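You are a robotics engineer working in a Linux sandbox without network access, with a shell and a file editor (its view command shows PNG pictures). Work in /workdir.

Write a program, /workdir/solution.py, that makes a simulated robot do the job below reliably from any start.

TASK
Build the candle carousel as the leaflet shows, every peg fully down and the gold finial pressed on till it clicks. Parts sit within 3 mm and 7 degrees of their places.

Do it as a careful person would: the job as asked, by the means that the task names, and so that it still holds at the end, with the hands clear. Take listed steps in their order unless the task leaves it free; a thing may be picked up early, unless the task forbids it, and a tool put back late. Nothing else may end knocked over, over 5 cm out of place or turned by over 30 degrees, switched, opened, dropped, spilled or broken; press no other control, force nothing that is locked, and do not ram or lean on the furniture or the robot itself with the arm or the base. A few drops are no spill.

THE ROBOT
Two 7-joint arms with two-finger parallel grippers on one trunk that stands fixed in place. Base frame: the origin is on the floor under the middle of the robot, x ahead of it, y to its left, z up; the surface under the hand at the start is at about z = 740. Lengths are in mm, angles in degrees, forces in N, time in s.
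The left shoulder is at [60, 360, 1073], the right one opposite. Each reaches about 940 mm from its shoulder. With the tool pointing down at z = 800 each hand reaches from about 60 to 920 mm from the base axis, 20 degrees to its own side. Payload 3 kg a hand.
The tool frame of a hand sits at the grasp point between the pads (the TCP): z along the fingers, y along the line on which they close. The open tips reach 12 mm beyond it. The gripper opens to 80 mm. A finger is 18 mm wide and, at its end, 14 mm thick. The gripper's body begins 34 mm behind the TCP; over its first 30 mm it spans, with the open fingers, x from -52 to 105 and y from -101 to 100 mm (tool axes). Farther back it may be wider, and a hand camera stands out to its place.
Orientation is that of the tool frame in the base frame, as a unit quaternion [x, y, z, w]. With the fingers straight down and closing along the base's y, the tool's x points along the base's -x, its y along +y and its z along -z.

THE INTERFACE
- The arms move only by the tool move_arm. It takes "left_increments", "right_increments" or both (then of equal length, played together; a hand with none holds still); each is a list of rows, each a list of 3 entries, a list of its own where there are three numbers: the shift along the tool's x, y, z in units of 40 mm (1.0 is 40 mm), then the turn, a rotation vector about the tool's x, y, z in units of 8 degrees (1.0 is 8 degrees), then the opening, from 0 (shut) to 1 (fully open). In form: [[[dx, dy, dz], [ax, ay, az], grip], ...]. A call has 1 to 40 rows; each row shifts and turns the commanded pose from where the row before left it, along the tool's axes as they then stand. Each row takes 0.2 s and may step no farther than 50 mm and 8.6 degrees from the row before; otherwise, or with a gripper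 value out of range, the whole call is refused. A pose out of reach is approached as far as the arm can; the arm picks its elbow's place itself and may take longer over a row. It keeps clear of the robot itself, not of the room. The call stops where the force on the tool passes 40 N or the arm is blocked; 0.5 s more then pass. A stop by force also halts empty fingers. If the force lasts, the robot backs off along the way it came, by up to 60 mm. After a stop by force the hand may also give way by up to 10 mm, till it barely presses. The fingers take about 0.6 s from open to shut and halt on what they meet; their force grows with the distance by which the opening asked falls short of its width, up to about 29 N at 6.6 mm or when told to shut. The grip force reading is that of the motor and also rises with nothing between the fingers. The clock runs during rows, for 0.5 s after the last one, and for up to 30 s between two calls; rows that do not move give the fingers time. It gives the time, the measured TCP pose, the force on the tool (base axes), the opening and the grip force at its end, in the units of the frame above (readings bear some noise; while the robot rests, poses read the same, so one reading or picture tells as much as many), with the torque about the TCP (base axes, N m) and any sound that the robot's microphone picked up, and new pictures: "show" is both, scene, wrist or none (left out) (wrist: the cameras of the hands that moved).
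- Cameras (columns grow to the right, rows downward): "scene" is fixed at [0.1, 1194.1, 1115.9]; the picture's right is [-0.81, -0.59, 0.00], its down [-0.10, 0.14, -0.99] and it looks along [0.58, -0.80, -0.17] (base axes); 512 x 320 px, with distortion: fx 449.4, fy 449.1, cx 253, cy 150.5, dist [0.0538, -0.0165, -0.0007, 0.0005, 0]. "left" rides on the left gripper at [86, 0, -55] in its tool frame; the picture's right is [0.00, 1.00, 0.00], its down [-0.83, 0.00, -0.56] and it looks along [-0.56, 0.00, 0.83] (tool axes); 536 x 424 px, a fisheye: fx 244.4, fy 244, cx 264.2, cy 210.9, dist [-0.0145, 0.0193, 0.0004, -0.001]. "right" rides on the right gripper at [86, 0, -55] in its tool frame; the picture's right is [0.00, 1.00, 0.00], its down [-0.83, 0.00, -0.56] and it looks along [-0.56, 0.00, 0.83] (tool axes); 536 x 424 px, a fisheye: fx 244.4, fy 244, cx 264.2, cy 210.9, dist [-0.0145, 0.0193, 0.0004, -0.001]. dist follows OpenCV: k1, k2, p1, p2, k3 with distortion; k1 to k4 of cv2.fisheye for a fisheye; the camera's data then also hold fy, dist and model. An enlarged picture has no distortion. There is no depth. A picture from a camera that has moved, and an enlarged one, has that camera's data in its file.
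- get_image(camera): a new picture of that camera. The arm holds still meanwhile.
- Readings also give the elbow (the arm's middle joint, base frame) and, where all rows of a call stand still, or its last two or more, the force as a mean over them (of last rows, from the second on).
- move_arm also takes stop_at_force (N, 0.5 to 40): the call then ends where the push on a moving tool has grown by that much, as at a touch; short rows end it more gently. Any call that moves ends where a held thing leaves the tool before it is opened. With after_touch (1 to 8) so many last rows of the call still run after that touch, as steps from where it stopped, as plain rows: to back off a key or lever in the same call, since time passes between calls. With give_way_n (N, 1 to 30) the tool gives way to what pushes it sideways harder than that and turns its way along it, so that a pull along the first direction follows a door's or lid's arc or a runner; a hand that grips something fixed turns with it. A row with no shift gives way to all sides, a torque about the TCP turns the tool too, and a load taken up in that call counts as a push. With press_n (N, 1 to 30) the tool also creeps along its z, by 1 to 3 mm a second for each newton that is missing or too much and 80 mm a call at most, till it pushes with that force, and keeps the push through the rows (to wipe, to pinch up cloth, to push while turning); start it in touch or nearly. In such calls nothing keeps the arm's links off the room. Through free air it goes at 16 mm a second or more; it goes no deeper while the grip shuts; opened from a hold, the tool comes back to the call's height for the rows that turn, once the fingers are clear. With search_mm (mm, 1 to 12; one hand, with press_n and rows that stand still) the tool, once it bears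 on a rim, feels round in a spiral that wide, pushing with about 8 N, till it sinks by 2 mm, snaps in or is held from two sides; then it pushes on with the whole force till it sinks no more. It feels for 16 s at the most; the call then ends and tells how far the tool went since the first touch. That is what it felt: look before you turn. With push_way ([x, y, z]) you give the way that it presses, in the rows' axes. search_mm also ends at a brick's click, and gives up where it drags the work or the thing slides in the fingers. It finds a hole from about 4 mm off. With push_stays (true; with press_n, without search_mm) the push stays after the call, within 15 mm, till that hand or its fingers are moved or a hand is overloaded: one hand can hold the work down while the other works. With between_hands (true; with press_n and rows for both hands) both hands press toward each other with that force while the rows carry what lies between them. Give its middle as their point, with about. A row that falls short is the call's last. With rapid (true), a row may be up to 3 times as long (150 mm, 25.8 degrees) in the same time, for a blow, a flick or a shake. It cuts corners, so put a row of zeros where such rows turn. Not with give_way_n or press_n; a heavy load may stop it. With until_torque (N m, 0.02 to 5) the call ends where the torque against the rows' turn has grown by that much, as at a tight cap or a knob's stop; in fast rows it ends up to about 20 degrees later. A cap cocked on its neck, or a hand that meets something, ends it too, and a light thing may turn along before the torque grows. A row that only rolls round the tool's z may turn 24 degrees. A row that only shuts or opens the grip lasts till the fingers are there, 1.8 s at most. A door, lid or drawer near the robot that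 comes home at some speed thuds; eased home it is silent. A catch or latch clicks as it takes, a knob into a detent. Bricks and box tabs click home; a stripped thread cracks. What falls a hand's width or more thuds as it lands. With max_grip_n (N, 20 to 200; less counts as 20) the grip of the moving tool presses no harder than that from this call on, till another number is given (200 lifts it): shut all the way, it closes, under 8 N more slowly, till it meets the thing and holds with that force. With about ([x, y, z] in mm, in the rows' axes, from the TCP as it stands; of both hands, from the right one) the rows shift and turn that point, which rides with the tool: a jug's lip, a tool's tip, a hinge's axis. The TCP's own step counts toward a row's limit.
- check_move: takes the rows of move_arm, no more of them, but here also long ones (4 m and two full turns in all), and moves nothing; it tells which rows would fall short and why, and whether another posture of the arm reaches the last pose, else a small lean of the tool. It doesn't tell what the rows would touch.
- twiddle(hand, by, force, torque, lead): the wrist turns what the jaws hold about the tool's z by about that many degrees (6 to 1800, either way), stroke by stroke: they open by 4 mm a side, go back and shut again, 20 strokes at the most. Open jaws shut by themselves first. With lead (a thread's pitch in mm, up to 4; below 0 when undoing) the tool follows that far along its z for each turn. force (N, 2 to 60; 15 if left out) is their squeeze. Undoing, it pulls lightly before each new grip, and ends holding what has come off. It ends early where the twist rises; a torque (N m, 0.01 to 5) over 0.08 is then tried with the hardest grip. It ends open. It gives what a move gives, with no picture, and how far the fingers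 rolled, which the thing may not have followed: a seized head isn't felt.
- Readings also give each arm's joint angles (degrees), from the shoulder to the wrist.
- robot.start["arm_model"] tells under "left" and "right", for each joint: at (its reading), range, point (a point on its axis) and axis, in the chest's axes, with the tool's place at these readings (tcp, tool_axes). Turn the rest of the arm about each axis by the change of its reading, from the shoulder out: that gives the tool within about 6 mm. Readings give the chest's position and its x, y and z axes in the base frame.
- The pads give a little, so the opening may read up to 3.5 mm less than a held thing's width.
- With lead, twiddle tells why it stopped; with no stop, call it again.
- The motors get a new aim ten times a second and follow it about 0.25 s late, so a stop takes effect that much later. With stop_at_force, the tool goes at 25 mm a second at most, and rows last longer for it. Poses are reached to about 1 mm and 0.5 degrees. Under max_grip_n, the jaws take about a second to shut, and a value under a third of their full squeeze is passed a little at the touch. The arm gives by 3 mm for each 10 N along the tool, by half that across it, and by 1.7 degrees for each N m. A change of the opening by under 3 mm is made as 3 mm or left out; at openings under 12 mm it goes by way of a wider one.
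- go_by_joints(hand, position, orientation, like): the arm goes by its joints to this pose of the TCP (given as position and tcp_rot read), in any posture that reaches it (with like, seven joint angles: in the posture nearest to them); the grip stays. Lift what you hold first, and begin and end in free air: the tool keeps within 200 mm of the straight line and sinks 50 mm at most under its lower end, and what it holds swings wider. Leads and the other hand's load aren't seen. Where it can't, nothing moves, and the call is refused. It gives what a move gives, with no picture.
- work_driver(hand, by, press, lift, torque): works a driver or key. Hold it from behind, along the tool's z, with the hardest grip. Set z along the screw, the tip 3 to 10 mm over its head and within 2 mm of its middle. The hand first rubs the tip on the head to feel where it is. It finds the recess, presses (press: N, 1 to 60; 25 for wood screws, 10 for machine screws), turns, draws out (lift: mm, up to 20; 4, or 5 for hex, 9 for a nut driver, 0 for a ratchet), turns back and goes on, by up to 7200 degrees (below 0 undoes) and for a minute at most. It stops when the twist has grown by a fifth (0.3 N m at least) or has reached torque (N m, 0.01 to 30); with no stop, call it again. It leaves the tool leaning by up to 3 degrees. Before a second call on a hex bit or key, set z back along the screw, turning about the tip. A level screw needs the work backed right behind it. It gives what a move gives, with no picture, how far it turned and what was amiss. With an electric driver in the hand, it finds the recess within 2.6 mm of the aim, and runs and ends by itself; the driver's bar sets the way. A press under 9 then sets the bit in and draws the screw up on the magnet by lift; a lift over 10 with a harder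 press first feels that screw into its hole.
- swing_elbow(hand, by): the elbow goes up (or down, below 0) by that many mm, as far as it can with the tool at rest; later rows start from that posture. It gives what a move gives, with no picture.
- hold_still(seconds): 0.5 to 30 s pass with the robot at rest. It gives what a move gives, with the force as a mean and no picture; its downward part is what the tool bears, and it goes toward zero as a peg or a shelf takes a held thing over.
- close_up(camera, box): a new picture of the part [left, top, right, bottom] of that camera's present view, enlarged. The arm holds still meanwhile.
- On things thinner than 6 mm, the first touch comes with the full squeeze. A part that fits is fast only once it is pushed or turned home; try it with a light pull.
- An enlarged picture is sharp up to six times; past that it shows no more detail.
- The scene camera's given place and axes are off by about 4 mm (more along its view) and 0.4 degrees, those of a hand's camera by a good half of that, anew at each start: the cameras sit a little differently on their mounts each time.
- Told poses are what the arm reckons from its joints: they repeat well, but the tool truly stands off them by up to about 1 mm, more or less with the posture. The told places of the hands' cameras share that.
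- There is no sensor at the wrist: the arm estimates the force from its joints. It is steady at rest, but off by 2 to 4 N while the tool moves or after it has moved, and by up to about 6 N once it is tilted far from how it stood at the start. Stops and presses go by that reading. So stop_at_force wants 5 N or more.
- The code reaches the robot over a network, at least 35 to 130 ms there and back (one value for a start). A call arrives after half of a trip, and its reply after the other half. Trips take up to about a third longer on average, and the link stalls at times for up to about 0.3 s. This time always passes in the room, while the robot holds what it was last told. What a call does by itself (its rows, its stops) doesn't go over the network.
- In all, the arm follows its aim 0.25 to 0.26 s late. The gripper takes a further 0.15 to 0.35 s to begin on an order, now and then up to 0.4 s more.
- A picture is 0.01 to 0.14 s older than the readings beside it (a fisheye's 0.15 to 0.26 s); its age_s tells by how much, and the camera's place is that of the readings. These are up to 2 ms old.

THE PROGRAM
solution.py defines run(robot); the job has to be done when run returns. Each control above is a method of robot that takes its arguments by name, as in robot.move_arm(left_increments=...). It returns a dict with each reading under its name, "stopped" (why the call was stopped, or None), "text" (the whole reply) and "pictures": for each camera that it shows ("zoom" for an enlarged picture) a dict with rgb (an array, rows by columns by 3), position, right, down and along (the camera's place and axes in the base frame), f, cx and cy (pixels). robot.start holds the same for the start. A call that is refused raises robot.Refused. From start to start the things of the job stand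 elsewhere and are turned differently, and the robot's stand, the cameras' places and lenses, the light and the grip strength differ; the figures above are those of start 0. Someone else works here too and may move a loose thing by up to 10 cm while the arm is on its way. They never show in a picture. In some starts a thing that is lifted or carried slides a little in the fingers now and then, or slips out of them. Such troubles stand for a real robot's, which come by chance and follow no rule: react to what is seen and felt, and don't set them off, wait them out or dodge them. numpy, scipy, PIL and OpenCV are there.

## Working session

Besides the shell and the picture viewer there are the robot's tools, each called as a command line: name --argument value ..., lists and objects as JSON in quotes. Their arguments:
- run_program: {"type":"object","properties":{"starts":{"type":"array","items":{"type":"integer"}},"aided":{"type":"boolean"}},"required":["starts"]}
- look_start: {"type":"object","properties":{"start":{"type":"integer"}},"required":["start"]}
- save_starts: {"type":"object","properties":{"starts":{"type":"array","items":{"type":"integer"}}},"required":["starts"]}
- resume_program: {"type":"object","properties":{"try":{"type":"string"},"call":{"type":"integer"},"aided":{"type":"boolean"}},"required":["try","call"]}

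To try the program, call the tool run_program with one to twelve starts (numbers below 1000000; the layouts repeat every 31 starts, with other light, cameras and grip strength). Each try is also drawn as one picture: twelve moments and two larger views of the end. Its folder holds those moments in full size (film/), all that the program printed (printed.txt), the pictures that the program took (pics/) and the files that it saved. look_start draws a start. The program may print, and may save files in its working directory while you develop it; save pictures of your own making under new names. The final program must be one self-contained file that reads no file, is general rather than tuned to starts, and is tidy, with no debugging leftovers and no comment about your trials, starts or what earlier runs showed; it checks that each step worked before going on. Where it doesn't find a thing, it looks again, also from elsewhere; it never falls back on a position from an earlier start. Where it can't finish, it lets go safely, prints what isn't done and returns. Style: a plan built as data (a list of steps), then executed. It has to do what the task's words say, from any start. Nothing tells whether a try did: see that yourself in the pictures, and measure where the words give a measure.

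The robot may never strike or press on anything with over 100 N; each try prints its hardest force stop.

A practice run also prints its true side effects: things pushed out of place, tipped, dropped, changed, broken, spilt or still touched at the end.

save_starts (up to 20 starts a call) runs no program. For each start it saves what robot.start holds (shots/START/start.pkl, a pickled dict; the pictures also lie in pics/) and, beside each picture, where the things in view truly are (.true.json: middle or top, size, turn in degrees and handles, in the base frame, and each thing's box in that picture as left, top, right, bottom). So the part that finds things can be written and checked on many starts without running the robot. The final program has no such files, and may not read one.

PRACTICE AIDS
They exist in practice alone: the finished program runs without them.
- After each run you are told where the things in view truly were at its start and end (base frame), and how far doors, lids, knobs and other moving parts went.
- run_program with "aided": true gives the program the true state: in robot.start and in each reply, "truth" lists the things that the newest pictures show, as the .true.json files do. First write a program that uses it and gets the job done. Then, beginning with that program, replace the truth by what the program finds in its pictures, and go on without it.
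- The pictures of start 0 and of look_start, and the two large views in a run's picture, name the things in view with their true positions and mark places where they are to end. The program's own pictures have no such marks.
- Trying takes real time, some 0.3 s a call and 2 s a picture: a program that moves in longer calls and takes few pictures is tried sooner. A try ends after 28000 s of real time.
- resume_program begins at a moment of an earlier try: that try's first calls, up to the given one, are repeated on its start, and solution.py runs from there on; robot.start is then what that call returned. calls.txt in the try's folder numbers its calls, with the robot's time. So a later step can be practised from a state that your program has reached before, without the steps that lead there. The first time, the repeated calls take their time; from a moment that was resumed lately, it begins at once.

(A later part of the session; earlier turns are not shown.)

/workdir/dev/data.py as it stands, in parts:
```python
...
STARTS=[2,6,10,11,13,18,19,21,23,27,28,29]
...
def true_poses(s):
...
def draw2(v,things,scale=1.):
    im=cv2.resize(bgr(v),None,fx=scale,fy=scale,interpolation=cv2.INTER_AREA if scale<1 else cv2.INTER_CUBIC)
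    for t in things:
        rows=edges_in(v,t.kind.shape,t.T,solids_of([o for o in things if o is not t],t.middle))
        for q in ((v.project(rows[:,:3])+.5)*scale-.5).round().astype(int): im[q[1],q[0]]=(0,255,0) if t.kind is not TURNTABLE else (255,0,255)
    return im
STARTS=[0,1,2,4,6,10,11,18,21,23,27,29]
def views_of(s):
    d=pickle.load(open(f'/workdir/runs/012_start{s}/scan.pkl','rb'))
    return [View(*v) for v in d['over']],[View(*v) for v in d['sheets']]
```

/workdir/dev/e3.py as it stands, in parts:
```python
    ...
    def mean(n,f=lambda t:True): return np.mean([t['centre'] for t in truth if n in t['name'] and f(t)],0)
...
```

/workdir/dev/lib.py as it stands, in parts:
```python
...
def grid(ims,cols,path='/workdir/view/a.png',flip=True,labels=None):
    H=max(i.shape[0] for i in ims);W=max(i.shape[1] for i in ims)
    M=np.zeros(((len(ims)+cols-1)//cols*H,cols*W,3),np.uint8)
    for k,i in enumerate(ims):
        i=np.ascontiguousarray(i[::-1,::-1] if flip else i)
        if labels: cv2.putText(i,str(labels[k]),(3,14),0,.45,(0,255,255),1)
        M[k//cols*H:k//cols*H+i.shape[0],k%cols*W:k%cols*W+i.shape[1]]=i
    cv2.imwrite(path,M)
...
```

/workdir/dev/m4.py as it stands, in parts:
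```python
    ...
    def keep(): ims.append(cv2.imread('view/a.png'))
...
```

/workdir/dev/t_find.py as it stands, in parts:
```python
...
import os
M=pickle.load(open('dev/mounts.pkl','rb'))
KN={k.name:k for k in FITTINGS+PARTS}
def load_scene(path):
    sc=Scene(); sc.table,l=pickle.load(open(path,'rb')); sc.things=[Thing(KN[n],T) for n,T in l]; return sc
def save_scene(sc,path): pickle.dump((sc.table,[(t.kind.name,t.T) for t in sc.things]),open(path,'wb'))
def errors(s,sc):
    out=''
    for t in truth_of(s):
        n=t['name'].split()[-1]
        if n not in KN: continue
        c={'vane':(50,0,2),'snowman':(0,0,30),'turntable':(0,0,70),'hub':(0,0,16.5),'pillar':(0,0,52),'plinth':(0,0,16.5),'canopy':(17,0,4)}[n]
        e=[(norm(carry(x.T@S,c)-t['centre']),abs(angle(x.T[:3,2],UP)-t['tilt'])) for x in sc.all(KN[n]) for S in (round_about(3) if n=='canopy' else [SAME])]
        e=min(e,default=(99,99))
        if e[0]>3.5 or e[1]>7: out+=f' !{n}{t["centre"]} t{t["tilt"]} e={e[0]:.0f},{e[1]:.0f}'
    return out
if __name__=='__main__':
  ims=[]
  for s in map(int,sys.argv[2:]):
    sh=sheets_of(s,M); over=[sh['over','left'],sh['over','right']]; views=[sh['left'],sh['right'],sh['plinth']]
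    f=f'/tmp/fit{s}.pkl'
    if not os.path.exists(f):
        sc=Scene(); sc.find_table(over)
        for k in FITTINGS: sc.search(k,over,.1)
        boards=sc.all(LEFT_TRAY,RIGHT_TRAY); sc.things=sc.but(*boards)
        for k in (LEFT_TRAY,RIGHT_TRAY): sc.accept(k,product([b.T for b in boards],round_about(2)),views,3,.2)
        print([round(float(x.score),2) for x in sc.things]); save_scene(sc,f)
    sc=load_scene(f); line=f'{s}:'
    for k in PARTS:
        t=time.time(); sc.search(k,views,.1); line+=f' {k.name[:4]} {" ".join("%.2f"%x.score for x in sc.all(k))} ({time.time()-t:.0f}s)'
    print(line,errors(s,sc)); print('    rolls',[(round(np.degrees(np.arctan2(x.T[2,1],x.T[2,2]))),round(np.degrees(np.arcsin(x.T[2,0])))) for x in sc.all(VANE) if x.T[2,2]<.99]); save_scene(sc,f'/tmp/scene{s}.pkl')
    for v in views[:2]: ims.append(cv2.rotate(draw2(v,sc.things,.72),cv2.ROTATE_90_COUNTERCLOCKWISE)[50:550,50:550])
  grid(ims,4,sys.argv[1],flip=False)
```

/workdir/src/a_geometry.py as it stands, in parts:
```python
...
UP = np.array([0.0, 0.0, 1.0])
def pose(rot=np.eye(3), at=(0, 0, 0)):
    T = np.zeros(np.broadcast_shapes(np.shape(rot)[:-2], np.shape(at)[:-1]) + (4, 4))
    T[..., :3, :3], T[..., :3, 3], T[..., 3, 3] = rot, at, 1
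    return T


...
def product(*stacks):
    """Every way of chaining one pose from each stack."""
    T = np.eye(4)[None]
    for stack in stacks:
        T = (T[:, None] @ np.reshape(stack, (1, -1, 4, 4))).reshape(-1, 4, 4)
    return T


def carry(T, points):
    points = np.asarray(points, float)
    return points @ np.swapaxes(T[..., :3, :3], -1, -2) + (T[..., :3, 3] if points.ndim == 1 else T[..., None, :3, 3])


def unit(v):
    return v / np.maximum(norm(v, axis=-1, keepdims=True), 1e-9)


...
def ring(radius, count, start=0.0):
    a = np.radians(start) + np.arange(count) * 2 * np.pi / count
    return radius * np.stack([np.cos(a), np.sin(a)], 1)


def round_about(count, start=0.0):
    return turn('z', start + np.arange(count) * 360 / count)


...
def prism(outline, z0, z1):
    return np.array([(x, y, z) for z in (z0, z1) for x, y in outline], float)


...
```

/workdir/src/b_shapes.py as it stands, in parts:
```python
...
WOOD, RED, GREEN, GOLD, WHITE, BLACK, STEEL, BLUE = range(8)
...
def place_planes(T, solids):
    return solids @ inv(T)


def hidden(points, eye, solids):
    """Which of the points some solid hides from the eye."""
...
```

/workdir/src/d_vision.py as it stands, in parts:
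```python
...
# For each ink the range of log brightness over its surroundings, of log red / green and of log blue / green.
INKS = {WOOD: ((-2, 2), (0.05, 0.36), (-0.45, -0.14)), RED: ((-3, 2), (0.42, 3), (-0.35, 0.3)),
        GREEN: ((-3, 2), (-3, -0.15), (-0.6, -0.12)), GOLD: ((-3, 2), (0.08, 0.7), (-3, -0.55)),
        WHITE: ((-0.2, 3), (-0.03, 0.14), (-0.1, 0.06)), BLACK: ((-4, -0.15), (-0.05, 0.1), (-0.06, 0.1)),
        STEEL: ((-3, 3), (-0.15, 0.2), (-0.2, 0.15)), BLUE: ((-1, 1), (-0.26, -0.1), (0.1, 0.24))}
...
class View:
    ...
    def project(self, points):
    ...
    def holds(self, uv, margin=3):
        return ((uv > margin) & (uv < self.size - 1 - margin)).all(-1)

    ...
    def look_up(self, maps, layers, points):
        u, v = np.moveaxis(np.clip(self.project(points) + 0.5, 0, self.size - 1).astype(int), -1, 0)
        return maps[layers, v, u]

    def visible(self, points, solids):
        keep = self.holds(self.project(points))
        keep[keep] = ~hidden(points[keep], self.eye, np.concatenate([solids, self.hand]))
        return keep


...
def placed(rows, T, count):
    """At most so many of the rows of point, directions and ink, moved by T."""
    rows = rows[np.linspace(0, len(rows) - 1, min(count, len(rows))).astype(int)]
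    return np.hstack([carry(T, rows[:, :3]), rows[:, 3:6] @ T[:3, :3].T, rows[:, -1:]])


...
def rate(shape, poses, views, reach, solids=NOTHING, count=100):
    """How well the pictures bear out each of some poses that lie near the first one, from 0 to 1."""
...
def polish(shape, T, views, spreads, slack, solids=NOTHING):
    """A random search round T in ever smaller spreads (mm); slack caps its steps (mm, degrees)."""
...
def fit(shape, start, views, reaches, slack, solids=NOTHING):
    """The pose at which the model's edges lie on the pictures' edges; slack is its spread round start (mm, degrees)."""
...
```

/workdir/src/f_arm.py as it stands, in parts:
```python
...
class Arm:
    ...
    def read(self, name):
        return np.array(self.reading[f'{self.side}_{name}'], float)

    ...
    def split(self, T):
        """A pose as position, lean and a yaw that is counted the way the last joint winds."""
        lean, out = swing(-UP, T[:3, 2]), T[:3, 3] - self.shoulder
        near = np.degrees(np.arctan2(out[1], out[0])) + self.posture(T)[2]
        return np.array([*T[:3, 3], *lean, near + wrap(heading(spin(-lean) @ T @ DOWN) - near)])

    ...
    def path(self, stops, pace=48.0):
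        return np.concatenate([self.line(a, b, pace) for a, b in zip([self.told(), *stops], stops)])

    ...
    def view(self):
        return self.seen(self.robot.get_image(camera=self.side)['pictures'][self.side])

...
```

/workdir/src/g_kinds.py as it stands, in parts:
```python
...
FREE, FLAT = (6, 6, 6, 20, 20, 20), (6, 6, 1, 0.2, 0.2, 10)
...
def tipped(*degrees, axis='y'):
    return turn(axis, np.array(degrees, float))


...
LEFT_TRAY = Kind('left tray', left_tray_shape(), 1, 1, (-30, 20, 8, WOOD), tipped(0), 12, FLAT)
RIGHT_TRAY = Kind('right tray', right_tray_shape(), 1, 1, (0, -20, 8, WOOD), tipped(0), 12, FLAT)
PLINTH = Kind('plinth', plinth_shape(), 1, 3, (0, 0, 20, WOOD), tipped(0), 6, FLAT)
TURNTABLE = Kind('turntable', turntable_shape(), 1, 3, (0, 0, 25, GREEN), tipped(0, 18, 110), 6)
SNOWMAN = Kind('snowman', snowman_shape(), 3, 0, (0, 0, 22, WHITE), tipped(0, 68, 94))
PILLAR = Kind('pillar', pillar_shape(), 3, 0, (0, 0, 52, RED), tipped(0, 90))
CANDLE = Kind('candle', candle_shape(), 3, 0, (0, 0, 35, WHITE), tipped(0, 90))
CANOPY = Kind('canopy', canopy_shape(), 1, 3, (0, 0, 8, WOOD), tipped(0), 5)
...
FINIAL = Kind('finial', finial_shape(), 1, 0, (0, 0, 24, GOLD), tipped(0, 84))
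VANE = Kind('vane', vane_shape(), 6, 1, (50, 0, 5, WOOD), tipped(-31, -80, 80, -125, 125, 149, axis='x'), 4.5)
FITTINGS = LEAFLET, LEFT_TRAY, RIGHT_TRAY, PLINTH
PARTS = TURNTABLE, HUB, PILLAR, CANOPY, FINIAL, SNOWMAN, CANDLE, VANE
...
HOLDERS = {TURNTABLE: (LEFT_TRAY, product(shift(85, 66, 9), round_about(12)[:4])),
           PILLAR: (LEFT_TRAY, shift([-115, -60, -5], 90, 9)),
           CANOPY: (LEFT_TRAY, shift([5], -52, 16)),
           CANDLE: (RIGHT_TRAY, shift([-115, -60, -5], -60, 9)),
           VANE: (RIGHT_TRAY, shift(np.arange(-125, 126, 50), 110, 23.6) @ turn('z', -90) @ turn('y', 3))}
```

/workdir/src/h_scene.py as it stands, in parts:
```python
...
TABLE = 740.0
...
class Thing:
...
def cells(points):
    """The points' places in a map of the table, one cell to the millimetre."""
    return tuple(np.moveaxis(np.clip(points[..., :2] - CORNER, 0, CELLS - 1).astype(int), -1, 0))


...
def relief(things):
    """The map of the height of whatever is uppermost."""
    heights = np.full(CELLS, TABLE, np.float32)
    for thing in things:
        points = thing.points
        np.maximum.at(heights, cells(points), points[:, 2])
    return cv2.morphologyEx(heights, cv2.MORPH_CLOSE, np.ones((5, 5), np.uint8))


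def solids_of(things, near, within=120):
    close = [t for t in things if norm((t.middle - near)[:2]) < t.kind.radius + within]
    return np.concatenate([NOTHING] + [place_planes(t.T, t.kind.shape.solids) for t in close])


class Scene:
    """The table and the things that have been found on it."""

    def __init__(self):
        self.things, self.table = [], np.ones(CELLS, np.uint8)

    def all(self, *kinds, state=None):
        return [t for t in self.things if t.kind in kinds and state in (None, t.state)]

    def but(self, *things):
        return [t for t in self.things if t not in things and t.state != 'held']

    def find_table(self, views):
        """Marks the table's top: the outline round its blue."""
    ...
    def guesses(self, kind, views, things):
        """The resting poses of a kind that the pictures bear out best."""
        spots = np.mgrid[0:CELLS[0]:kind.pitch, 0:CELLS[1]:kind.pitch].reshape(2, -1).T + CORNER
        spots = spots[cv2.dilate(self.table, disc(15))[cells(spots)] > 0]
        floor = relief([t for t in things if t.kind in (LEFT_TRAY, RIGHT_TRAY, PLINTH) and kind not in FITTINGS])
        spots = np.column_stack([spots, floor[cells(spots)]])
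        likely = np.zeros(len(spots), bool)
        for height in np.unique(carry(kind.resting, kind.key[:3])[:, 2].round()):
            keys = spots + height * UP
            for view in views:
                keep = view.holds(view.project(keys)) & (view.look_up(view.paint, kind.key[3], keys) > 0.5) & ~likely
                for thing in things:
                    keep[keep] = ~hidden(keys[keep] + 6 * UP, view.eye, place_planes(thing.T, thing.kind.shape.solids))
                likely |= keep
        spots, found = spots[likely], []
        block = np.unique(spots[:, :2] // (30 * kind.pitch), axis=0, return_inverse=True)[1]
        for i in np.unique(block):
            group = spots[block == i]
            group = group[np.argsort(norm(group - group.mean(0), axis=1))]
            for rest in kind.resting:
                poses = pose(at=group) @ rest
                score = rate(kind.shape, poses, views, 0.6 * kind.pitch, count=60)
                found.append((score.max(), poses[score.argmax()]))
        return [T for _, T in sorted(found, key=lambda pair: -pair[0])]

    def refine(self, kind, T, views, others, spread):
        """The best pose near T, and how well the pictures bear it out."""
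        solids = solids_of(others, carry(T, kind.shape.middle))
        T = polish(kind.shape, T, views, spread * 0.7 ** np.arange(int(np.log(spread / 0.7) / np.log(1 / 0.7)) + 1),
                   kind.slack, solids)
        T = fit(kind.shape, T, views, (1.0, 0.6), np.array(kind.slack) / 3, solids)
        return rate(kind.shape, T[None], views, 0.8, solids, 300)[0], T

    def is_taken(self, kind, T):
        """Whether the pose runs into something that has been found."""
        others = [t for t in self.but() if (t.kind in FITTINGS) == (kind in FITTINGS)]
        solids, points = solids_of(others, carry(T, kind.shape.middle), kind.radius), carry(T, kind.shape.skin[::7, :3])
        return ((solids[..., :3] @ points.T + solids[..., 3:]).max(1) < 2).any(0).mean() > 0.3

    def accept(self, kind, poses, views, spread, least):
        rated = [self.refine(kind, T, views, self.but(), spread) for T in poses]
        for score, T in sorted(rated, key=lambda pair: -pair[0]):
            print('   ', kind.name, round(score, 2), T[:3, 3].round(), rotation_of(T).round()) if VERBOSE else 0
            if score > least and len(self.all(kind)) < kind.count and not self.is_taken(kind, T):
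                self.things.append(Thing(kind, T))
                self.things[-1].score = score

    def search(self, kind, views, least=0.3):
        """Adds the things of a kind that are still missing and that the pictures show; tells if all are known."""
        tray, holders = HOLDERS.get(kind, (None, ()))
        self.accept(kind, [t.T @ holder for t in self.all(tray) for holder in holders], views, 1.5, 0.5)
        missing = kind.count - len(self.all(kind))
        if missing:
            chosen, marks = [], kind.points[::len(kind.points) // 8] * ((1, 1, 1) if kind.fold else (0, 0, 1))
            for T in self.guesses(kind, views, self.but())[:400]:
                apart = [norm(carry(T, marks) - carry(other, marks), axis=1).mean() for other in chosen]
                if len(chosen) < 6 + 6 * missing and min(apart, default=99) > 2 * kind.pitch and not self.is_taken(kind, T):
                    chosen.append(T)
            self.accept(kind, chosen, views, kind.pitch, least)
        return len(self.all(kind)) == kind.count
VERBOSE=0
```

View /workdir/view/a.png

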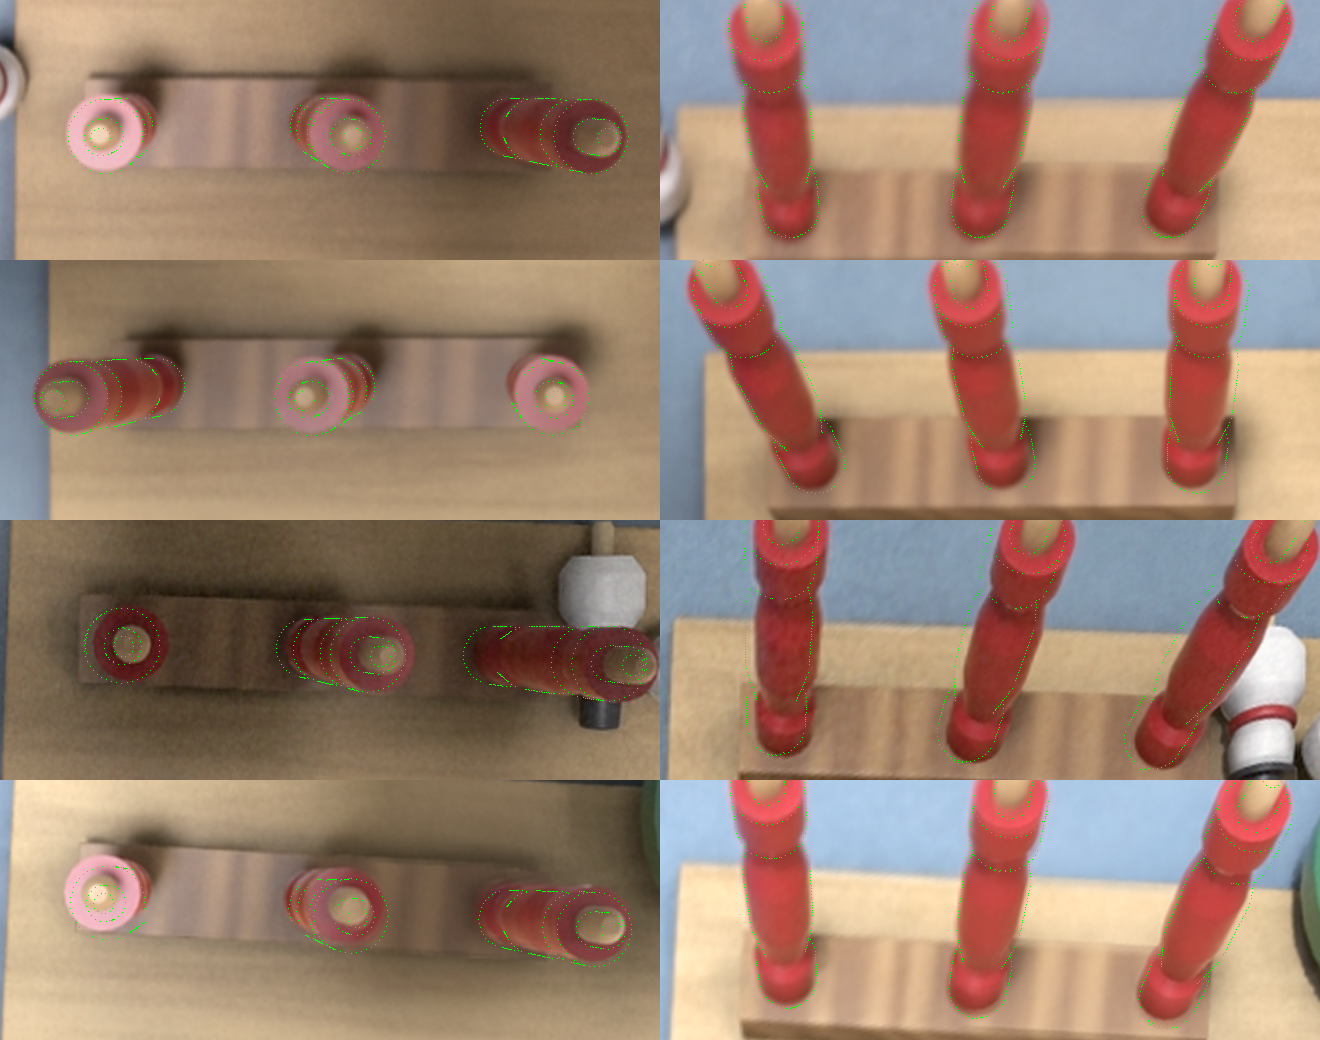

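```bash
cd /workdir; python3 - <<'E'
s=open('src/h_scene.py').read()
a=s.index('    def refine(')
s=s[:a]+'''    def is_taken(self, kind, T):
        """Whether the pose runs into something that has been found."""
        others = [t for t in self.but() if (t.kind in FITTINGS) == (kind in FITTINGS)]
        solids, points = solids_of(others, carry(T, kind.shape.middle), kind.radius), carry(T, kind.shape.skin[::7, :3])
        gap = (solids[..., :3] @ points.T + solids[..., 3:]).max(1).min(0, initial=99)
        return (gap < 2).mean() > 0.3 or (gap < -3).mean() > 0.04

    def accept(self, kind, poses, views, spread, slack, least):
        """Refines the poses and keeps the best as things."""
        rated = [refine(kind, T, views, self.but(), spread, slack) for T in poses]
        for score, T in sorted(rated, key=lambda pair: -pair[0]):
            if not self.is_taken(kind, T): LOG.append((kind.name, score, T, len(self.all(kind)) < kind.count and score > least))
            if score > least and len(self.all(kind)) < kind.count and not self.is_taken(kind, T):
                self.things.append(Thing(kind, T))

    def search(self, kind, views, least=0.3):
        """Adds the things of a kind that are still missing and that the pictures show; tells if all are known."""
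        tray, holders = HOLDERS.get(kind, (None, ()))
        self.accept(kind, [t.T @ holder for t in self.all(tray) for holder in holders], views, 1.5, FLAT, 0.35)
        missing = kind.count - len(self.all(kind))
        if missing:
            chosen, marks = [], kind.points[::len(kind.points) // 8] * ((1, 1, 1) if kind.fold else (0, 0, 1))
            for T in self.guesses(kind, views, self.but())[:400]:
                apart = [norm(carry(T, marks) - carry(other, marks), axis=1).mean() for other in chosen]
                if len(chosen) < 8 + 8 * missing and min(apart, default=99) > 2 * kind.pitch and not self.is_taken(kind, T):
                    chosen.append(T)
            self.accept(kind, chosen, views, kind.pitch, kind.slack, least)
        return len(self.all(kind)) == kind.count
LOG=[]
'''
s=s.replace('''class Scene:''','''def refine(kind, T, views, others, spread, slack):
    """How well the pictures bear out the best pose near T, and that pose."""
    solids = solids_of(others, carry(T, kind.shape.middle))
    T = polish(kind.shape, T, views, spread * 0.7 ** np.arange(1 + np.log(0.75 / spread) // np.log(0.7)), slack, solids)
    T = fit(kind.shape, T, views, (1.0, 0.6), np.array(slack) / 3, solids)
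    return rate(kind.shape, T[None], views, 0.8, solids, 300)[0], T


class Scene:''')
open('src/h_scene.py','w').write(s)
s=open('src/g_kinds.py').read()
s=s.replace("tipped(-31, -80, 80, -125, 125, 149, axis='x'), 4.5)","\n            tipped(-7, 5, -3, 0, 7, 6) @ tipped(-33, -81, 158, 131, 90, -125, axis='x'), 4.5)".replace("tipped(-7, 5, -3, 0, 7, 6)","tipped(7, -5, 3, 0, -7, -6)"))
s=s.replace("WOOD), \n","WOOD),\n")
open('src/g_kinds.py','w').write(s)
s=open('dev/t_find.py').read()
a=s.index("if __name__")
s=s[:a].replace("M=pickle.load(open('dev/mounts.pkl','rb'))\n","").replace("e[0]>3.5","e[0]>4.5")+'''if __name__=='__main__':
  ims=[]
  for s in map(int,sys.argv[2:]):
    over,V=views_of(s); VL,VR=V[:3],V[3:]
    f=f'/tmp/fit{s}.pkl'
    if not os.path.exists(f):
        sc=Scene(); sc.find_table(over)
        for k in FITTINGS: sc.search(k,over,.1)
        boards=sorted(sc.all(LEFT_TRAY,RIGHT_TRAY),key=lambda t:-t.T[1,3]); pl=sc.all(PLINTH)[0]; sc.things=sc.but(*boards,pl)
        for k,b,v in zip((LEFT_TRAY,RIGHT_TRAY),boards,(VL,VR)): sc.accept(k,product(b.T,round_about(2)),v[:2],3,FLAT,.2)
        sc.accept(PLINTH,product(pl.T,round_about(12)[:4]),VL[1:],3,FLAT,.2)
        print([(n[:5],round(float(x),2)) for n,x,T,ok in LOG if ok]); save_scene(sc,f)
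    sc=load_scene(f); line=f'{s}:'
    for k in PARTS:
        LOG.clear(); t=time.time(); sc.search(k,(VL if k in (TURNTABLE,PILLAR,CANOPY,SNOWMAN) else VR)[:2],.1)
        line+=f' {k.name[:4]} {" ".join("%.0f"%(100*x[1]) for x in LOG if x[3])}|{100*max([x[1] for x in LOG if not x[3]],default=0):.0f} ({time.time()-t:.0f}s)'
    print(line,errors(s,sc),'rolls',[(round(np.degrees(np.arctan2(x.T[2,1],x.T[2,2]))),round(np.degrees(np.arcsin(x.T[2,0])))) for x in sc.all(VANE) if x.T[2,2]<.99],flush=True); save_scene(sc,f'/tmp/scene{s}.pkl')
    for v in (VL[1],VR[1]): ims.append(cv2.rotate(draw2(v,sc.things,.6),cv2.ROTATE_90_COUNTERCLOCKWISE))
  grid(ims,4,sys.argv[1],flip=False)
'''
open('dev/t_find.py','w').write(s)
E
rm -f /tmp/fit*.pkl; export OMP_NUM_THREADS=1; (python3 dev/t_find.py view/a.png 0 1 2 4 6 10 > /tmp/a.txt 2>&1 &) ; python3 dev/t_find.py view/b.png 11 18 21 23 27 29 > /tmp/b.txt 2>&1; sleep 20; cat /tmp/a.txt /tmp/b.txt
```

```text
[('leafl', 0.66), ('left ', 0.45), ('right', 0.41), ('plint', 0.59), ('left ', 0.51), ('right', 0.4), ('plint', 0.57)]
0: turn 64|1 (2s) hub 80|0 (2s) pill 53 48 38|0 (0s) cano 71|0 (0s) fini 49|10 (1s) snow 47 45 21|19 (7s) cand 62 53 50|37 (3s) vane 67 63 63 58 48 61|42 (17s)  !snowman[610.0, 325.0, 778.0] t0 e=51,1 !hub[878.0, -264.0, 764.0] t0 e=10,180 rolls [(-19, -14)]
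[('vane', 0.67), ('vane', 0.63), ('vane', 0.63), ('vane', 0.58), ('vane', 0.48), ('vane', 0.61), ('leafl', 0.68), ('left ', 0.48), ('right', 0.41), ('plint', 0.61), ('left ', 0.42), ('right', 0.43), ('plint', 0.54)]
1: turn 62|0 (0s) hub 79|0 (2s) pill 58 44 42|0 (0s) cano 70|0 (0s) fini 47|34 (1s) snow 53 52 48|27 (7s) cand 46 41 38|34 (3s) vane 71 65 64 61 53 68|55 (19s)  rolls [(-31, -8)]
[('vane', 0.71), ('vane', 0.65), ('vane', 0.64), ('vane', 0.61), ('vane', 0.53), ('vane', 0.68), ('leafl', 0.62), ('left ', 0.43), ('right', 0.35), ('plint', 0.57), ('left ', 0.44), ('right', 0.42), ('plint', 0.53)]
2: turn 54|1 (2s) hub 79|0 (3s) pill 50 44 26|26 (3s) cano 60|0 (0s) fini 61|35 (1s) snow 38 35 34|27 (6s) cand 46 43 40|34 (3s) vane 74 63 62 60 63 62|57 (18s)  !snowman[588.0, 552.0, 770.0] t0 e=5,1 !snowman[704.0, 402.0, 762.0] t76 e=8,5 !snowman[628.0, 327.0, 778.0] t0 e=6,2 !pillar[685.0, 540.0, 801.0] t0 e=8,4 rolls [(-83, 4), (-25, -4)]
[('vane', 0.74), ('vane', 0.63), ('vane', 0.62), ('vane', 0.6), ('vane', 0.63), ('vane', 0.62), ('leafl', 0.75), ('left ', 0.49), ('right', 0.4), ('plint', 0.63), ('left ', 0.47), ('right', 0.42), ('plint', 0.63)]
4: turn 65|1 (2s) hub 82|0 (2s) pill 58 46 45|0 (0s) cano 70|0 (0s) fini 51|41 (1s) snow 57 53 48|30 (6s) cand 57 51 41|40 (3s) vane 69 68 67 65 54 57|56 (16s)  !hub[847.0, -327.0, 764.0] t0 e=9,180 rolls [(-23, -9)]
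[('vane', 0.69), ('vane', 0.68), ('vane', 0.67), ('vane', 0.65), ('vane', 0.54), ('vane', 0.57), ('leafl', 0.62), ('left ', 0.47), ('right', 0.41), ('plint', 0.64), ('left ', 0.57), ('right', 0.43), ('plint', 0.57)]
6: turn 70|2 (2s) hub 78|0 (2s) pill 54 50 42|0 (0s) cano 75|0 (0s) fini 46|0 (1s) snow 59 55 54|32 (6s) cand 50 42 42|38 (3s) vane 66 64 56 64 62 51|49 (16s)  !hub[740.0, -333.0, 764.0] t0 e=9,179 !vane[521.0, -402.0, 750.0] t31 e=6,1 !vane[482.0, -205.0, 749.0] t36 e=115,40 !vane[568.0, -124.0, 753.0] t72 e=5,1 rolls [(-73, 0), (-27, -12), (-76, -2)]
[('vane', 0.66), ('vane', 0.64), ('vane', 0.56), ('vane', 0.64), ('vane', 0.62), ('vane', 0.51), ('leafl', 0.5), ('left ', 0.45), ('right', 0.31), ('plint', 0.55), ('left ', 0.46), ('right', 0.51), ('plint', 0.57)]
10: turn 65|13 (2s) hub 82|0 (2s) pill 40 39 26|27 (3s) cano 75|0 (0s) fini 67|6 (1s) snow 51 45 32|30 (7s) cand 57 55 54|48 (3s) vane 67 65 65 61 64 64|60 (18s)  !snowman[562.0, 269.0, 778.0] t0 e=5,2 !pillar[585.0, 390.0, 801.0] t0 e=12,4 !hub[767.0, -391.0, 764.0] t0 e=10,180 !vane[522.0, -453.0, 750.0] t80 e=128,6 rolls [(-28, -13), (86, 6)]
[('leafl', 0.51), ('left ', 0.38), ('right', 0.37), ('plint', 0.49), ('left ', 0.53), ('right', 0.43), ('plint', 0.72)]
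11: turn 74|2 (2s) hub 85|0 (2s) pill 58 58 48|0 (0s) cano 79|0 (0s) fini 66|5 (1s) snow 49 48 45|13 (7s) cand 52 37 63|59 (3s) vane 68 68 64 60 70 56|55 (19s)  !hub[837.0, -417.0, 764.0] t0 e=11,180 !vane[582.0, -277.0, 754.0] t80 e=75,76 rolls [(-10, -7), (177, 6)]
[('vane', 0.68), ('vane', 0.68), ('vane', 0.64), ('vane', 0.6), ('vane', 0.7), ('vane', 0.56), ('leafl', 0.62), ('left ', 0.4), ('right', 0.34), ('plint', 0.61), ('left ', 0.5), ('right', 0.47), ('plint', 0.57)]
18: turn 76|1 (2s) hub 75|0 (2s) pill 46 35 18|23 (3s) cano 69|0 (0s) fini 56|29 (1s) snow 55 40 39|31 (7s) cand 63 62 49|44 (3s) vane 68 66 60 57 56 54|52 (21s)  !snowman[668.0, 237.0, 778.0] t0 e=85,2 !snowman[608.0, 177.0, 778.0] t0 e=5,2 !pillar[681.0, 372.0, 801.0] t0 e=10,4 !hub[869.0, -330.0, 764.0] t0 e=10,179 !vane[588.0, -228.0, 750.0] t31 e=81,28 rolls [(-81, 5), (-32, 0)]
[('vane', 0.68), ('vane', 0.66), ('vane', 0.6), ('vane', 0.57), ('vane', 0.56), ('vane', 0.54), ('leafl', 0.51), ('left ', 0.36), ('right', 0.36), ('plint', 0.54), ('left ', 0.5), ('right', 0.41), ('plint', 0.7)]
21: turn 79|2 (2s) hub 79|0 (3s) pill 68 52 45|0 (0s) cano 75|0 (0s) fini 61|5 (1s) snow 57 52 46|26 (6s) cand 55 50 39|37 (3s) vane 70 64 63 58 55 51|49 (17s)  !vane[636.0, -291.0, 753.0] t75 e=5,2 !vane[771.0, -452.0, 750.0] t31 e=91,3 rolls [(-77, 1), (-32, -13), (177, -3)]
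[('vane', 0.7), ('vane', 0.64), ('vane', 0.63), ('vane', 0.58), ('vane', 0.55), ('vane', 0.51), ('leafl', 0.53), ('left ', 0.39), ('right', 0.37), ('plint', 0.57), ('left ', 0.48), ('right', 0.43), ('plint', 0.62)]
23: turn 77|3 (2s) hub 71|0 (2s) pill 61 55 50|0 (0s) cano 76|0 (0s) fini 49|49 (1s) snow 49 47 38|30 (5s) cand 40 45 42|32 (4s) vane 66 62 59 52 63 58|52 (17s)  !hub[884.0, -393.0, 763.0] t15 e=10,151 rolls [(-27, -13), (121, 0)]
[('vane', 0.66), ('vane', 0.62), ('vane', 0.59), ('vane', 0.52), ('vane', 0.63), ('vane', 0.58), ('leafl', 0.64), ('left ', 0.46), ('right', 0.42), ('plint', 0.58), ('left ', 0.45), ('right', 0.36), ('plint', 0.71)]
27: turn 79|1 (2s) hub 81|0 (2s) pill 51 50 47|0 (0s) cano 70|0 (0s) fini 44|0 (1s) snow 60 57 43|21 (6s) cand 55 49 51|45 (4s) vane 56 53 45 63 59 53|41 (17s)  !snowman[488.0, 488.0, 770.0] t0 e=7,0 !snowman[593.0, 347.0, 765.0] t59 e=5,0 !hub[726.0, -375.0, 764.0] t0 e=11,180 !vane[532.0, -132.0, 750.0] t31 e=127,48 rolls [(86, 18), (-29, -3), (-79, 7)]
[('vane', 0.56), ('vane', 0.53), ('vane', 0.45), ('vane', 0.63), ('vane', 0.59), ('vane', 0.53), ('leafl', 0.62), ('left ', 0.4), ('right', 0.41), ('plint', 0.57), ('left ', 0.4), ('right', 0.46), ('plint', 0.59)]
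29: turn 75|11 (2s) hub 79|0 (2s) pill 64 39 39|0 (0s) cano 62|0 (0s) fini 61|0 (1s) snow 54 50 23|23 (5s) cand 66 65 48|48 (3s) vane 68 67 67 66 66 54|0 (0s)  !snowman[566.0, 496.0, 751.0] t94 e=79,93 rolls []
```

View /workdir/view/b.png

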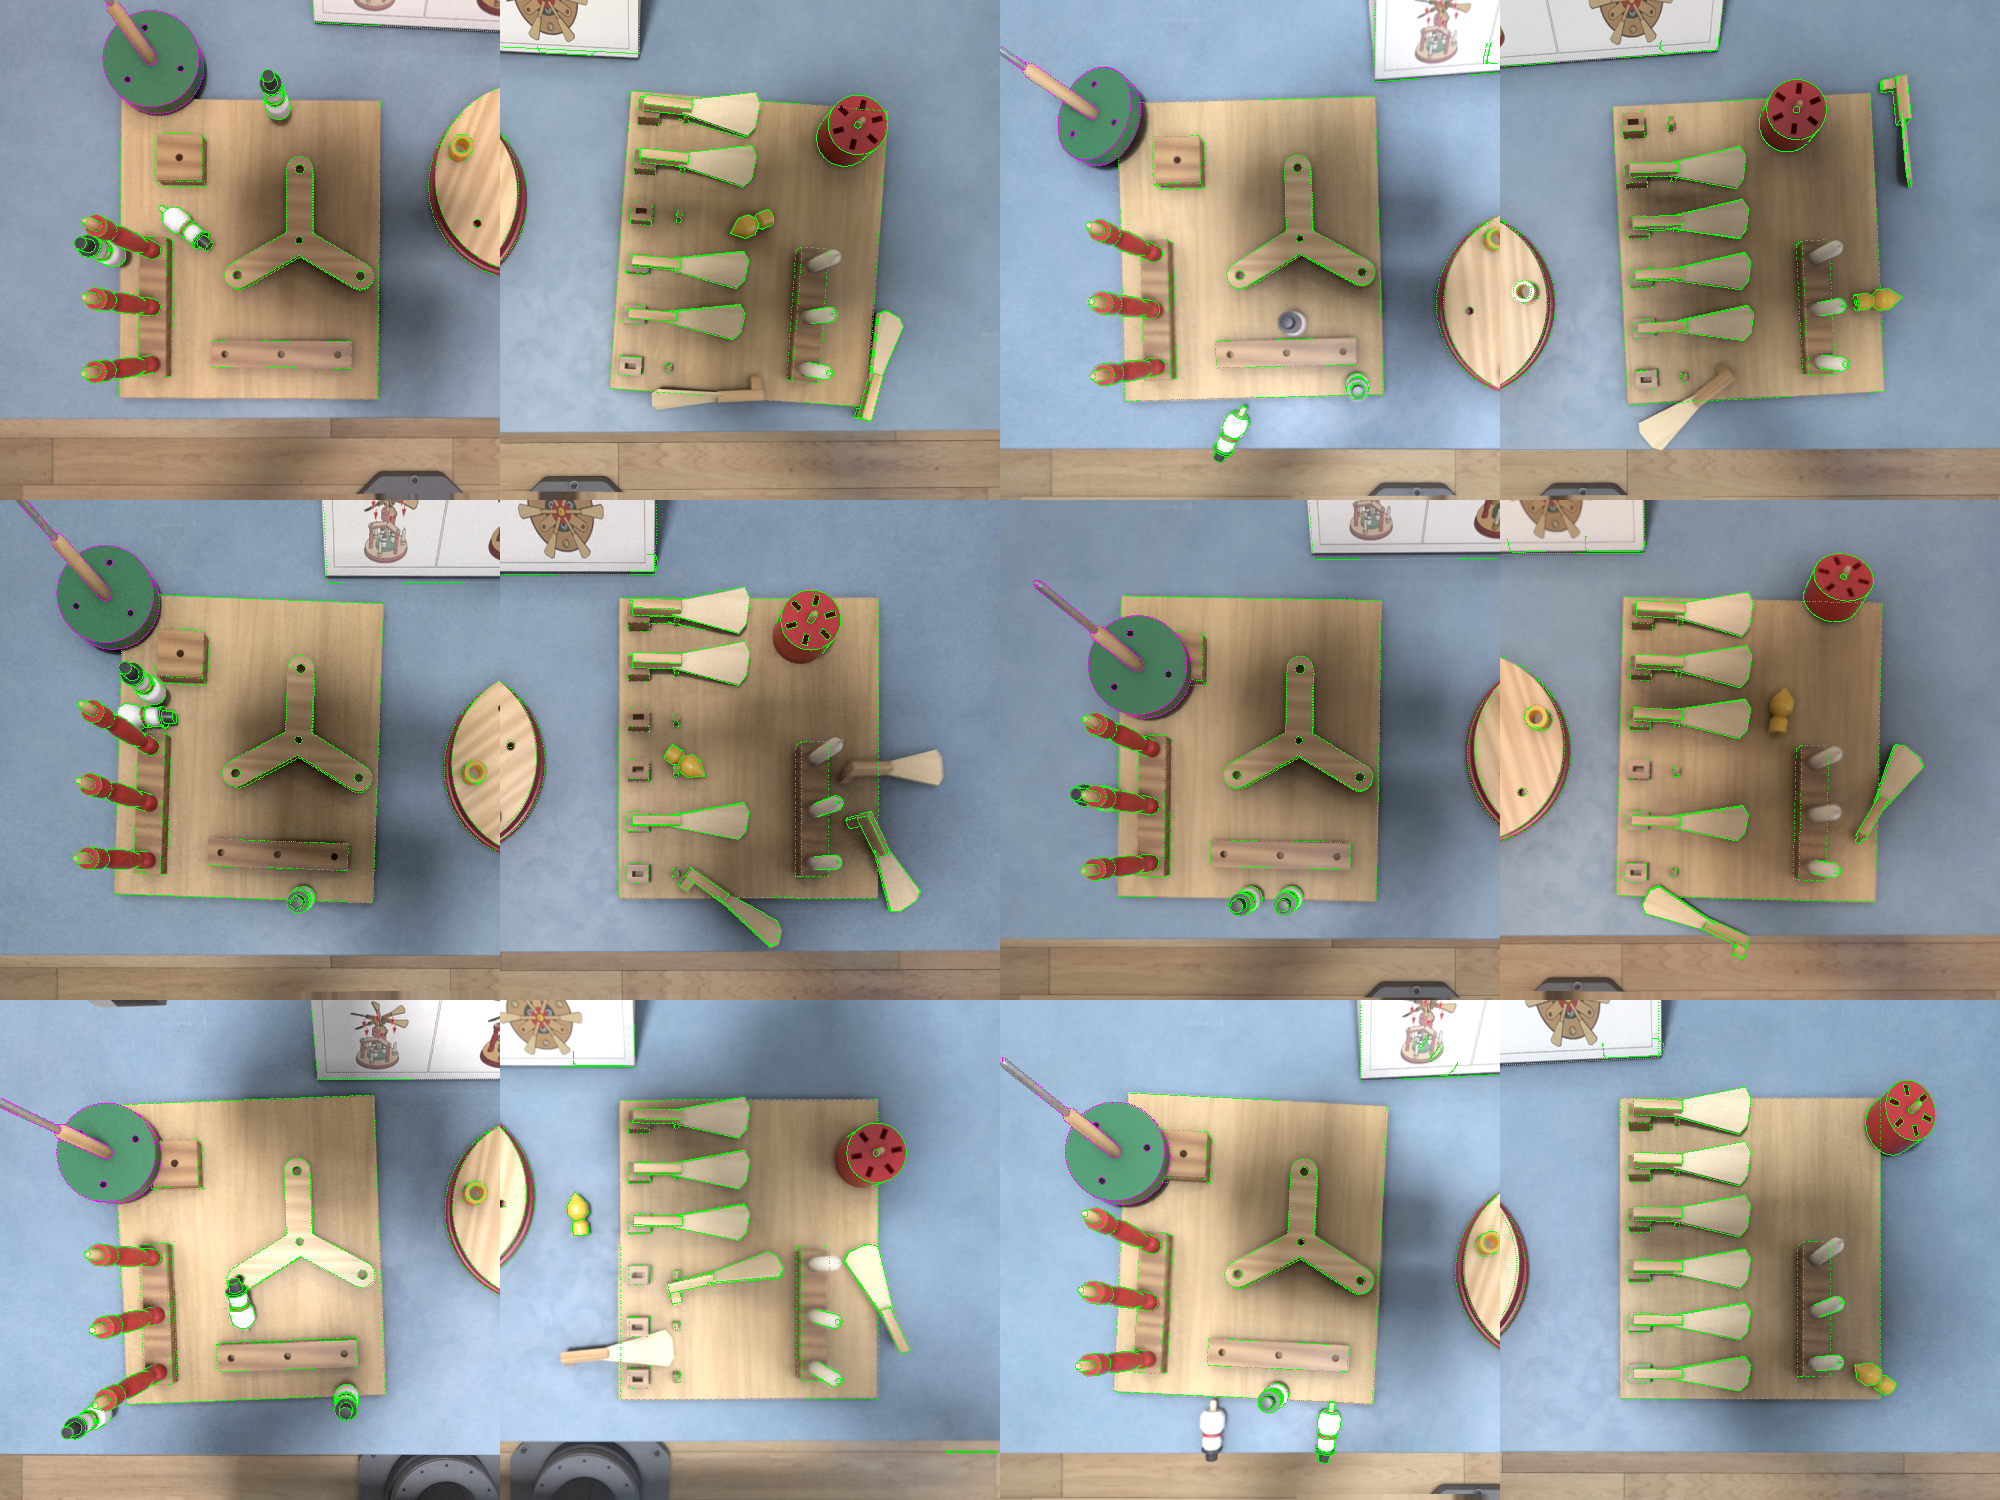

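```bash
cd /workdir; python3 - <<'E'
s=open('src/h_scene.py').read()
s=s.replace('''    return rate(kind.shape, T[None], views, 0.8, solids, 300)[0], T
''','''    shown = max(view.visible(carry(T, kind.points[::9]), solids).mean() for view in views)
    return rate(kind.shape, T[None], views, 0.8, solids, 300)[0] * min(1, shown / 0.6) * (1 - 0.2 * (T[2, 2] < -0.4)), T
''')
s=s.replace('''        floor = relief([t for t in things if t.kind in (LEFT_TRAY, RIGHT_TRAY, PLINTH) and kind not in FITTINGS])
        spots = np.column_stack([spots, floor[cells(spots)]])
''','''        floor = relief([t for t in things if t.kind in FITTINGS and kind not in FITTINGS])[cells(spots)]
        spots = np.column_stack([spots, floor])[floor < TABLE + 40]
''')
s=s.replace("""score = rate(kind.shape, poses, views, 0.6 * kind.pitch, count=60)""","""score = rate(kind.shape, poses, views, 0.6 * kind.pitch, count=60) * (1 - 0.2 * (rest[2, 2] < -0.4))""")
s=s.replace("""                for thing in things:
                    keep[keep] = ~hidden(keys[keep] + 6 * UP, view.eye, place_planes(thing.T, thing.kind.shape.solids))
                likely |= keep
""","""                for thing in things:
                    keep[keep] = ~hidden(keys[keep] + 6 * UP, view.eye, place_planes(thing.T, thing.kind.shape.solids))
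                likely |= keep
""")
s=s.replace("// (30 * kind.pitch)","// (40 * kind.pitch)")
open('src/h_scene.py','w').write(s)
s=open('dev/t_find.py').read()
s=s.replace("        print([(n[:5],round(float(x),2)) for n,x,T,ok in LOG if ok]); save_scene","        save_scene").replace(' ({time.time()-t:.0f}s)','').replace("e[0]>4.5","e[0]>5.5")
open('dev/t_find.py','w').write(s)
E
cat > dev/m1.py <<'E'
exec(open('dev/t_find.py').read().split("if __name__")[0])
for s in STARTS:
    over,V=views_of(s); sc=load_scene(f'/tmp/scene{s}.pkl'); line=f'{s} '
    for kind,ink,VV in ((SNOWMAN,WHITE,V[:2]),(CANDLE,WHITE,V[3:5]),(SNOWMAN,BLACK,V[:2]),(VANE,WOOD,V[3:5])):
        cs=[]; P=[t.T for t in sc.all(kind)][:3]
        if kind is SNOWMAN: P=[T for n,T in true_poses(s) if n=='snowman'] or P
        for v in VV:
          for T in P:
            sh=kind.shape; sk=sh.skin[(sh.skin[:,6]==ink)]; sk=sk[np.sum(sk[:,3:6]*unit(carry(inv(T),v.eye)-sk[:,:3]),1)>.5]
            rows=placed(sk,T,900); rows=rows[v.visible(rows[:,:3],place_planes(T,sh.solids))]
            if len(rows)>10: cs.append(np.median(np.stack([v.look_up(c[None],0,rows[:,:3]) for c in v.colour],1),0))
        cs=np.array(cs); line+=' | '+' '.join(f'{a:.2f}:{b:.2f}' for a,b in zip(cs.min(0),cs.max(0)))
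    print(line)
E
python3 dev/m1.py
```

```text
0  | -0.18:0.13 -0.00:0.05 -0.08:-0.00 | 0.29:0.66 0.02:0.06 -0.11:0.00 | -0.81:0.06 -0.04:-0.01 0.04:0.07 | 0.21:0.34 0.13:0.13 -0.22:-0.20
1  | 0.10:0.21 0.02:0.02 -0.00:0.01 | -0.31:0.51 0.02:0.06 -0.13:-0.02 | -0.87:-0.69 0.01:0.02 0.04:0.07 | 0.18:0.33 0.12:0.14 -0.24:-0.21
2  | -0.12:0.18 0.09:0.14 -0.11:0.02 | 0.26:0.64 -0.01:0.05 -0.13:0.00 | -0.67:0.09 0.03:0.03 0.05:0.09 | 0.24:0.35 0.08:0.10 -0.20:-0.18
4  | 0.02:0.12 0.02:0.02 0.02:0.02 | 0.26:0.54 0.04:0.13 -0.17:-0.07 | -0.60:0.03 -0.03:-0.03 0.10:0.11 | 0.24:0.35 0.11:0.15 -0.22:-0.18
6  | 0.07:0.39 0.07:0.08 -0.04:-0.00 | 0.22:0.49 0.08:0.19 -0.27:-0.09 | -0.79:-0.34 0.01:0.03 0.04:0.07 | 0.23:0.30 0.15:0.17 -0.24:-0.20
10  | -0.15:0.44 0.03:0.10 -0.08:-0.01 | 0.27:0.57 0.01:0.05 -0.09:0.01 | -0.72:-0.19 0.02:0.03 0.00:0.05 | 0.23:0.27 0.07:0.13 -0.21:-0.18
11  | 0.07:0.48 0.08:0.11 -0.06:-0.00 | 0.18:0.54 0.02:0.06 -0.14:-0.02 | -0.77:-0.44 0.06:0.07 0.02:0.06 | 0.19:0.37 0.12:0.13 -0.24:-0.22
18  | -0.08:0.19 0.02:0.08 -0.01:0.04 | 0.28:0.56 0.01:0.04 -0.10:0.00 | -0.59:0.06 -0.04:0.00 0.05:0.10 | 0.24:0.30 0.10:0.13 -0.22:-0.19
21  | -0.03:0.31 0.05:0.11 -0.03:0.01 | 0.23:0.73 0.02:0.07 -0.12:0.00 | -0.57:-0.18 -0.01:0.03 0.03:0.05 | 0.21:0.40 0.11:0.13 -0.21:-0.18
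23  | -0.60:0.37 0.06:1.01 -0.13:0.00 | 0.24:0.46 0.07:0.11 -0.14:-0.03 | -0.60:-0.07 0.01:0.19 -0.01:0.06 | 0.18:0.31 0.17:0.18 -0.26:-0.23
27  | -0.02:0.50 0.03:0.07 -0.03:0.02 | 0.25:0.45 -0.01:0.03 -0.08:0.01 | -0.79:-0.58 -0.01:0.00 0.07:0.11 | 0.19:0.29 0.00:0.10 -0.20:-0.14
29  | -0.07:0.22 0.02:0.05 -0.02:-0.00 | 0.28:0.59 -0.02:0.03 -0.10:0.02 | -0.22:-0.20 -0.03:-0.03 0.07:0.08 | 0.21:0.35 0.06:0.10 -0.20:-0.16
```

```bash
cd /workdir; python3 - <<'E'
s=open('src/d_vision.py').read()
s=s.replace("WOOD: ((-2, 2), (0.05, 0.36), (-0.45, -0.14))","WOOD: ((-2, 2), (0.02, 0.36), (-0.45, -0.14))").replace("WHITE: ((-0.2, 3), (-0.03, 0.14), (-0.1, 0.06)), BLACK: ((-4, -0.15), (-0.05, 0.1), (-0.06, 0.1))","WHITE: ((-0.2, 3), (-0.03, 0.15), (-0.12, 0.06)), BLACK: ((-4, 0), (-0.05, 0.1), (-0.06, 0.11))")
open('src/d_vision.py','w').write(s)
s=open('src/h_scene.py').read()
s=s.replace("""                keep = view.holds(view.project(keys)) & (view.look_up(view.paint, kind.key[3], keys) > 0.5) & ~likely
""","""                paint = view.look_up(view.paint, kind.key[3], keys + prism(ring(8, 5), 0, 0)[:5, None]).max(0)
                keep = view.holds(view.project(keys)) & (paint > 0.5) & ~likely
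""")
open('src/h_scene.py','w').write(s)
E
export OMP_NUM_THREADS=1; python3 dev/t_find.py view/a.png 0 1 2 4 6 10 > /tmp/a.txt 2>&1 &  python3 dev/t_find.py view/b.png 11 18 21 23 27 29 > /tmp/b.txt 2>&1; wait; cat /tmp/a.txt /tmp/b.txt
```

```text
0: turn 65|1 hub 80|0 pill 53 48 38|0 cano 71|0 fini 49|12 snow 50 46 46|15 cand 68 59 43|37 vane 67 63 63 58 48 61|35  rolls [(-19, -14)]
1: turn 62|0 hub 79|0 pill 58 44 42|0 cano 70|0 fini 47|11 snow 54 52 48|16 cand 51 47 41|35 vane 71 65 64 61 53 68|26  rolls [(-31, -8)]
2: turn 54|1 hub 80|0 pill 50 44 26|26 cano 60|0 fini 61|15 snow 38 37 37|16 cand 52 51 51|37 vane 74 63 62 60 62 62|30  !snowman[704.0, 402.0, 762.0] t76 e=7,4 !snowman[628.0, 327.0, 778.0] t0 e=6,1 !pillar[685.0, 540.0, 801.0] t0 e=8,4 rolls [(-83, 3), (-25, -4)]
4: turn 66|1 hub 81|0 pill 58 46 45|0 cano 70|0 fini 51|40 snow 60 54 48|24 cand 61 55 50|31 vane 69 68 67 65 54 57|24  rolls [(-23, -9)]
6: turn 70|2 hub 76|0 pill 54 50 42|0 cano 75|0 fini 46|0 snow 59 56 54|20 cand 57 50 44|42 vane 66 64 56 64 62 49|38  !vane[521.0, -402.0, 750.0] t31 e=6,1 rolls [(-73, 0), (-27, -12), (-37, -13)]
10: turn 66|1 hub 81|0 pill 40 39 12|27 cano 75|0 fini 67|9 snow 53 46 35|19 cand 62 58 51|51 vane 67 66 65 62 62 60|60  !pillar[585.0, 390.0, 801.0] t0 e=54,0 !vane[522.0, -453.0, 750.0] t80 e=128,6 rolls [(-25, -14), (86, 6)]
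11: turn 74|2 hub 84|0 pill 58 58 48|0 cano 79|0 fini 66|6 snow 50 48 45|16 cand 59 44 47|46 vane 68 68 64 60 70 57|33  !vane[582.0, -277.0, 754.0] t80 e=6,2 rolls [(-10, -7), (-82, 1)]
18: turn 75|1 hub 74|0 pill 46 35 18|23 cano 71|0 fini 56|26 snow 54 41 32|22 cand 68 66 49|43 vane 68 66 60 57 58 56|52  !pillar[681.0, 372.0, 801.0] t0 e=10,4 !vane[588.0, -228.0, 750.0] t31 e=10,10 rolls [(-41, 0), (-81, 5)]
21: turn 78|2 hub 79|0 pill 68 52 45|0 cano 75|0 fini 61|0 snow 58 52 46|19 cand 61 55 42|35 vane 70 64 63 58 55 47|37  rolls [(-77, 1), (-32, -13), (-33, -16)]
23: turn 77|3 hub 69|0 pill 61 55 50|0 cano 76|0 fini 49|37 snow 50 46 38|14 cand 48 39 36|32 vane 66 62 59 52 63 51|48  !vane[555.0, -255.0, 751.0] t125 e=8,68 rolls [(-27, -13), (-57, -1)]
27: turn 80|1 hub 79|0 pill 51 50 47|0 cano 72|0 fini 44|0 snow 60 55 43|20 cand 58 52 56|40 vane 62 58 48 68 59 53|35  !snowman[488.0, 488.0, 770.0] t0 e=7,0 !vane[532.0, -132.0, 750.0] t31 e=127,48 rolls [(-28, -3), (85, 9), (-79, 7)]
29: turn 76|10 hub 79|0 pill 64 39 39|0 cano 65|0 fini 61|10 snow 55 50 21|20 cand 70 68 45|43 vane 68 67 67 66 66 54|0  !snowman[566.0, 496.0, 751.0] t94 e=79,93 rolls []
```

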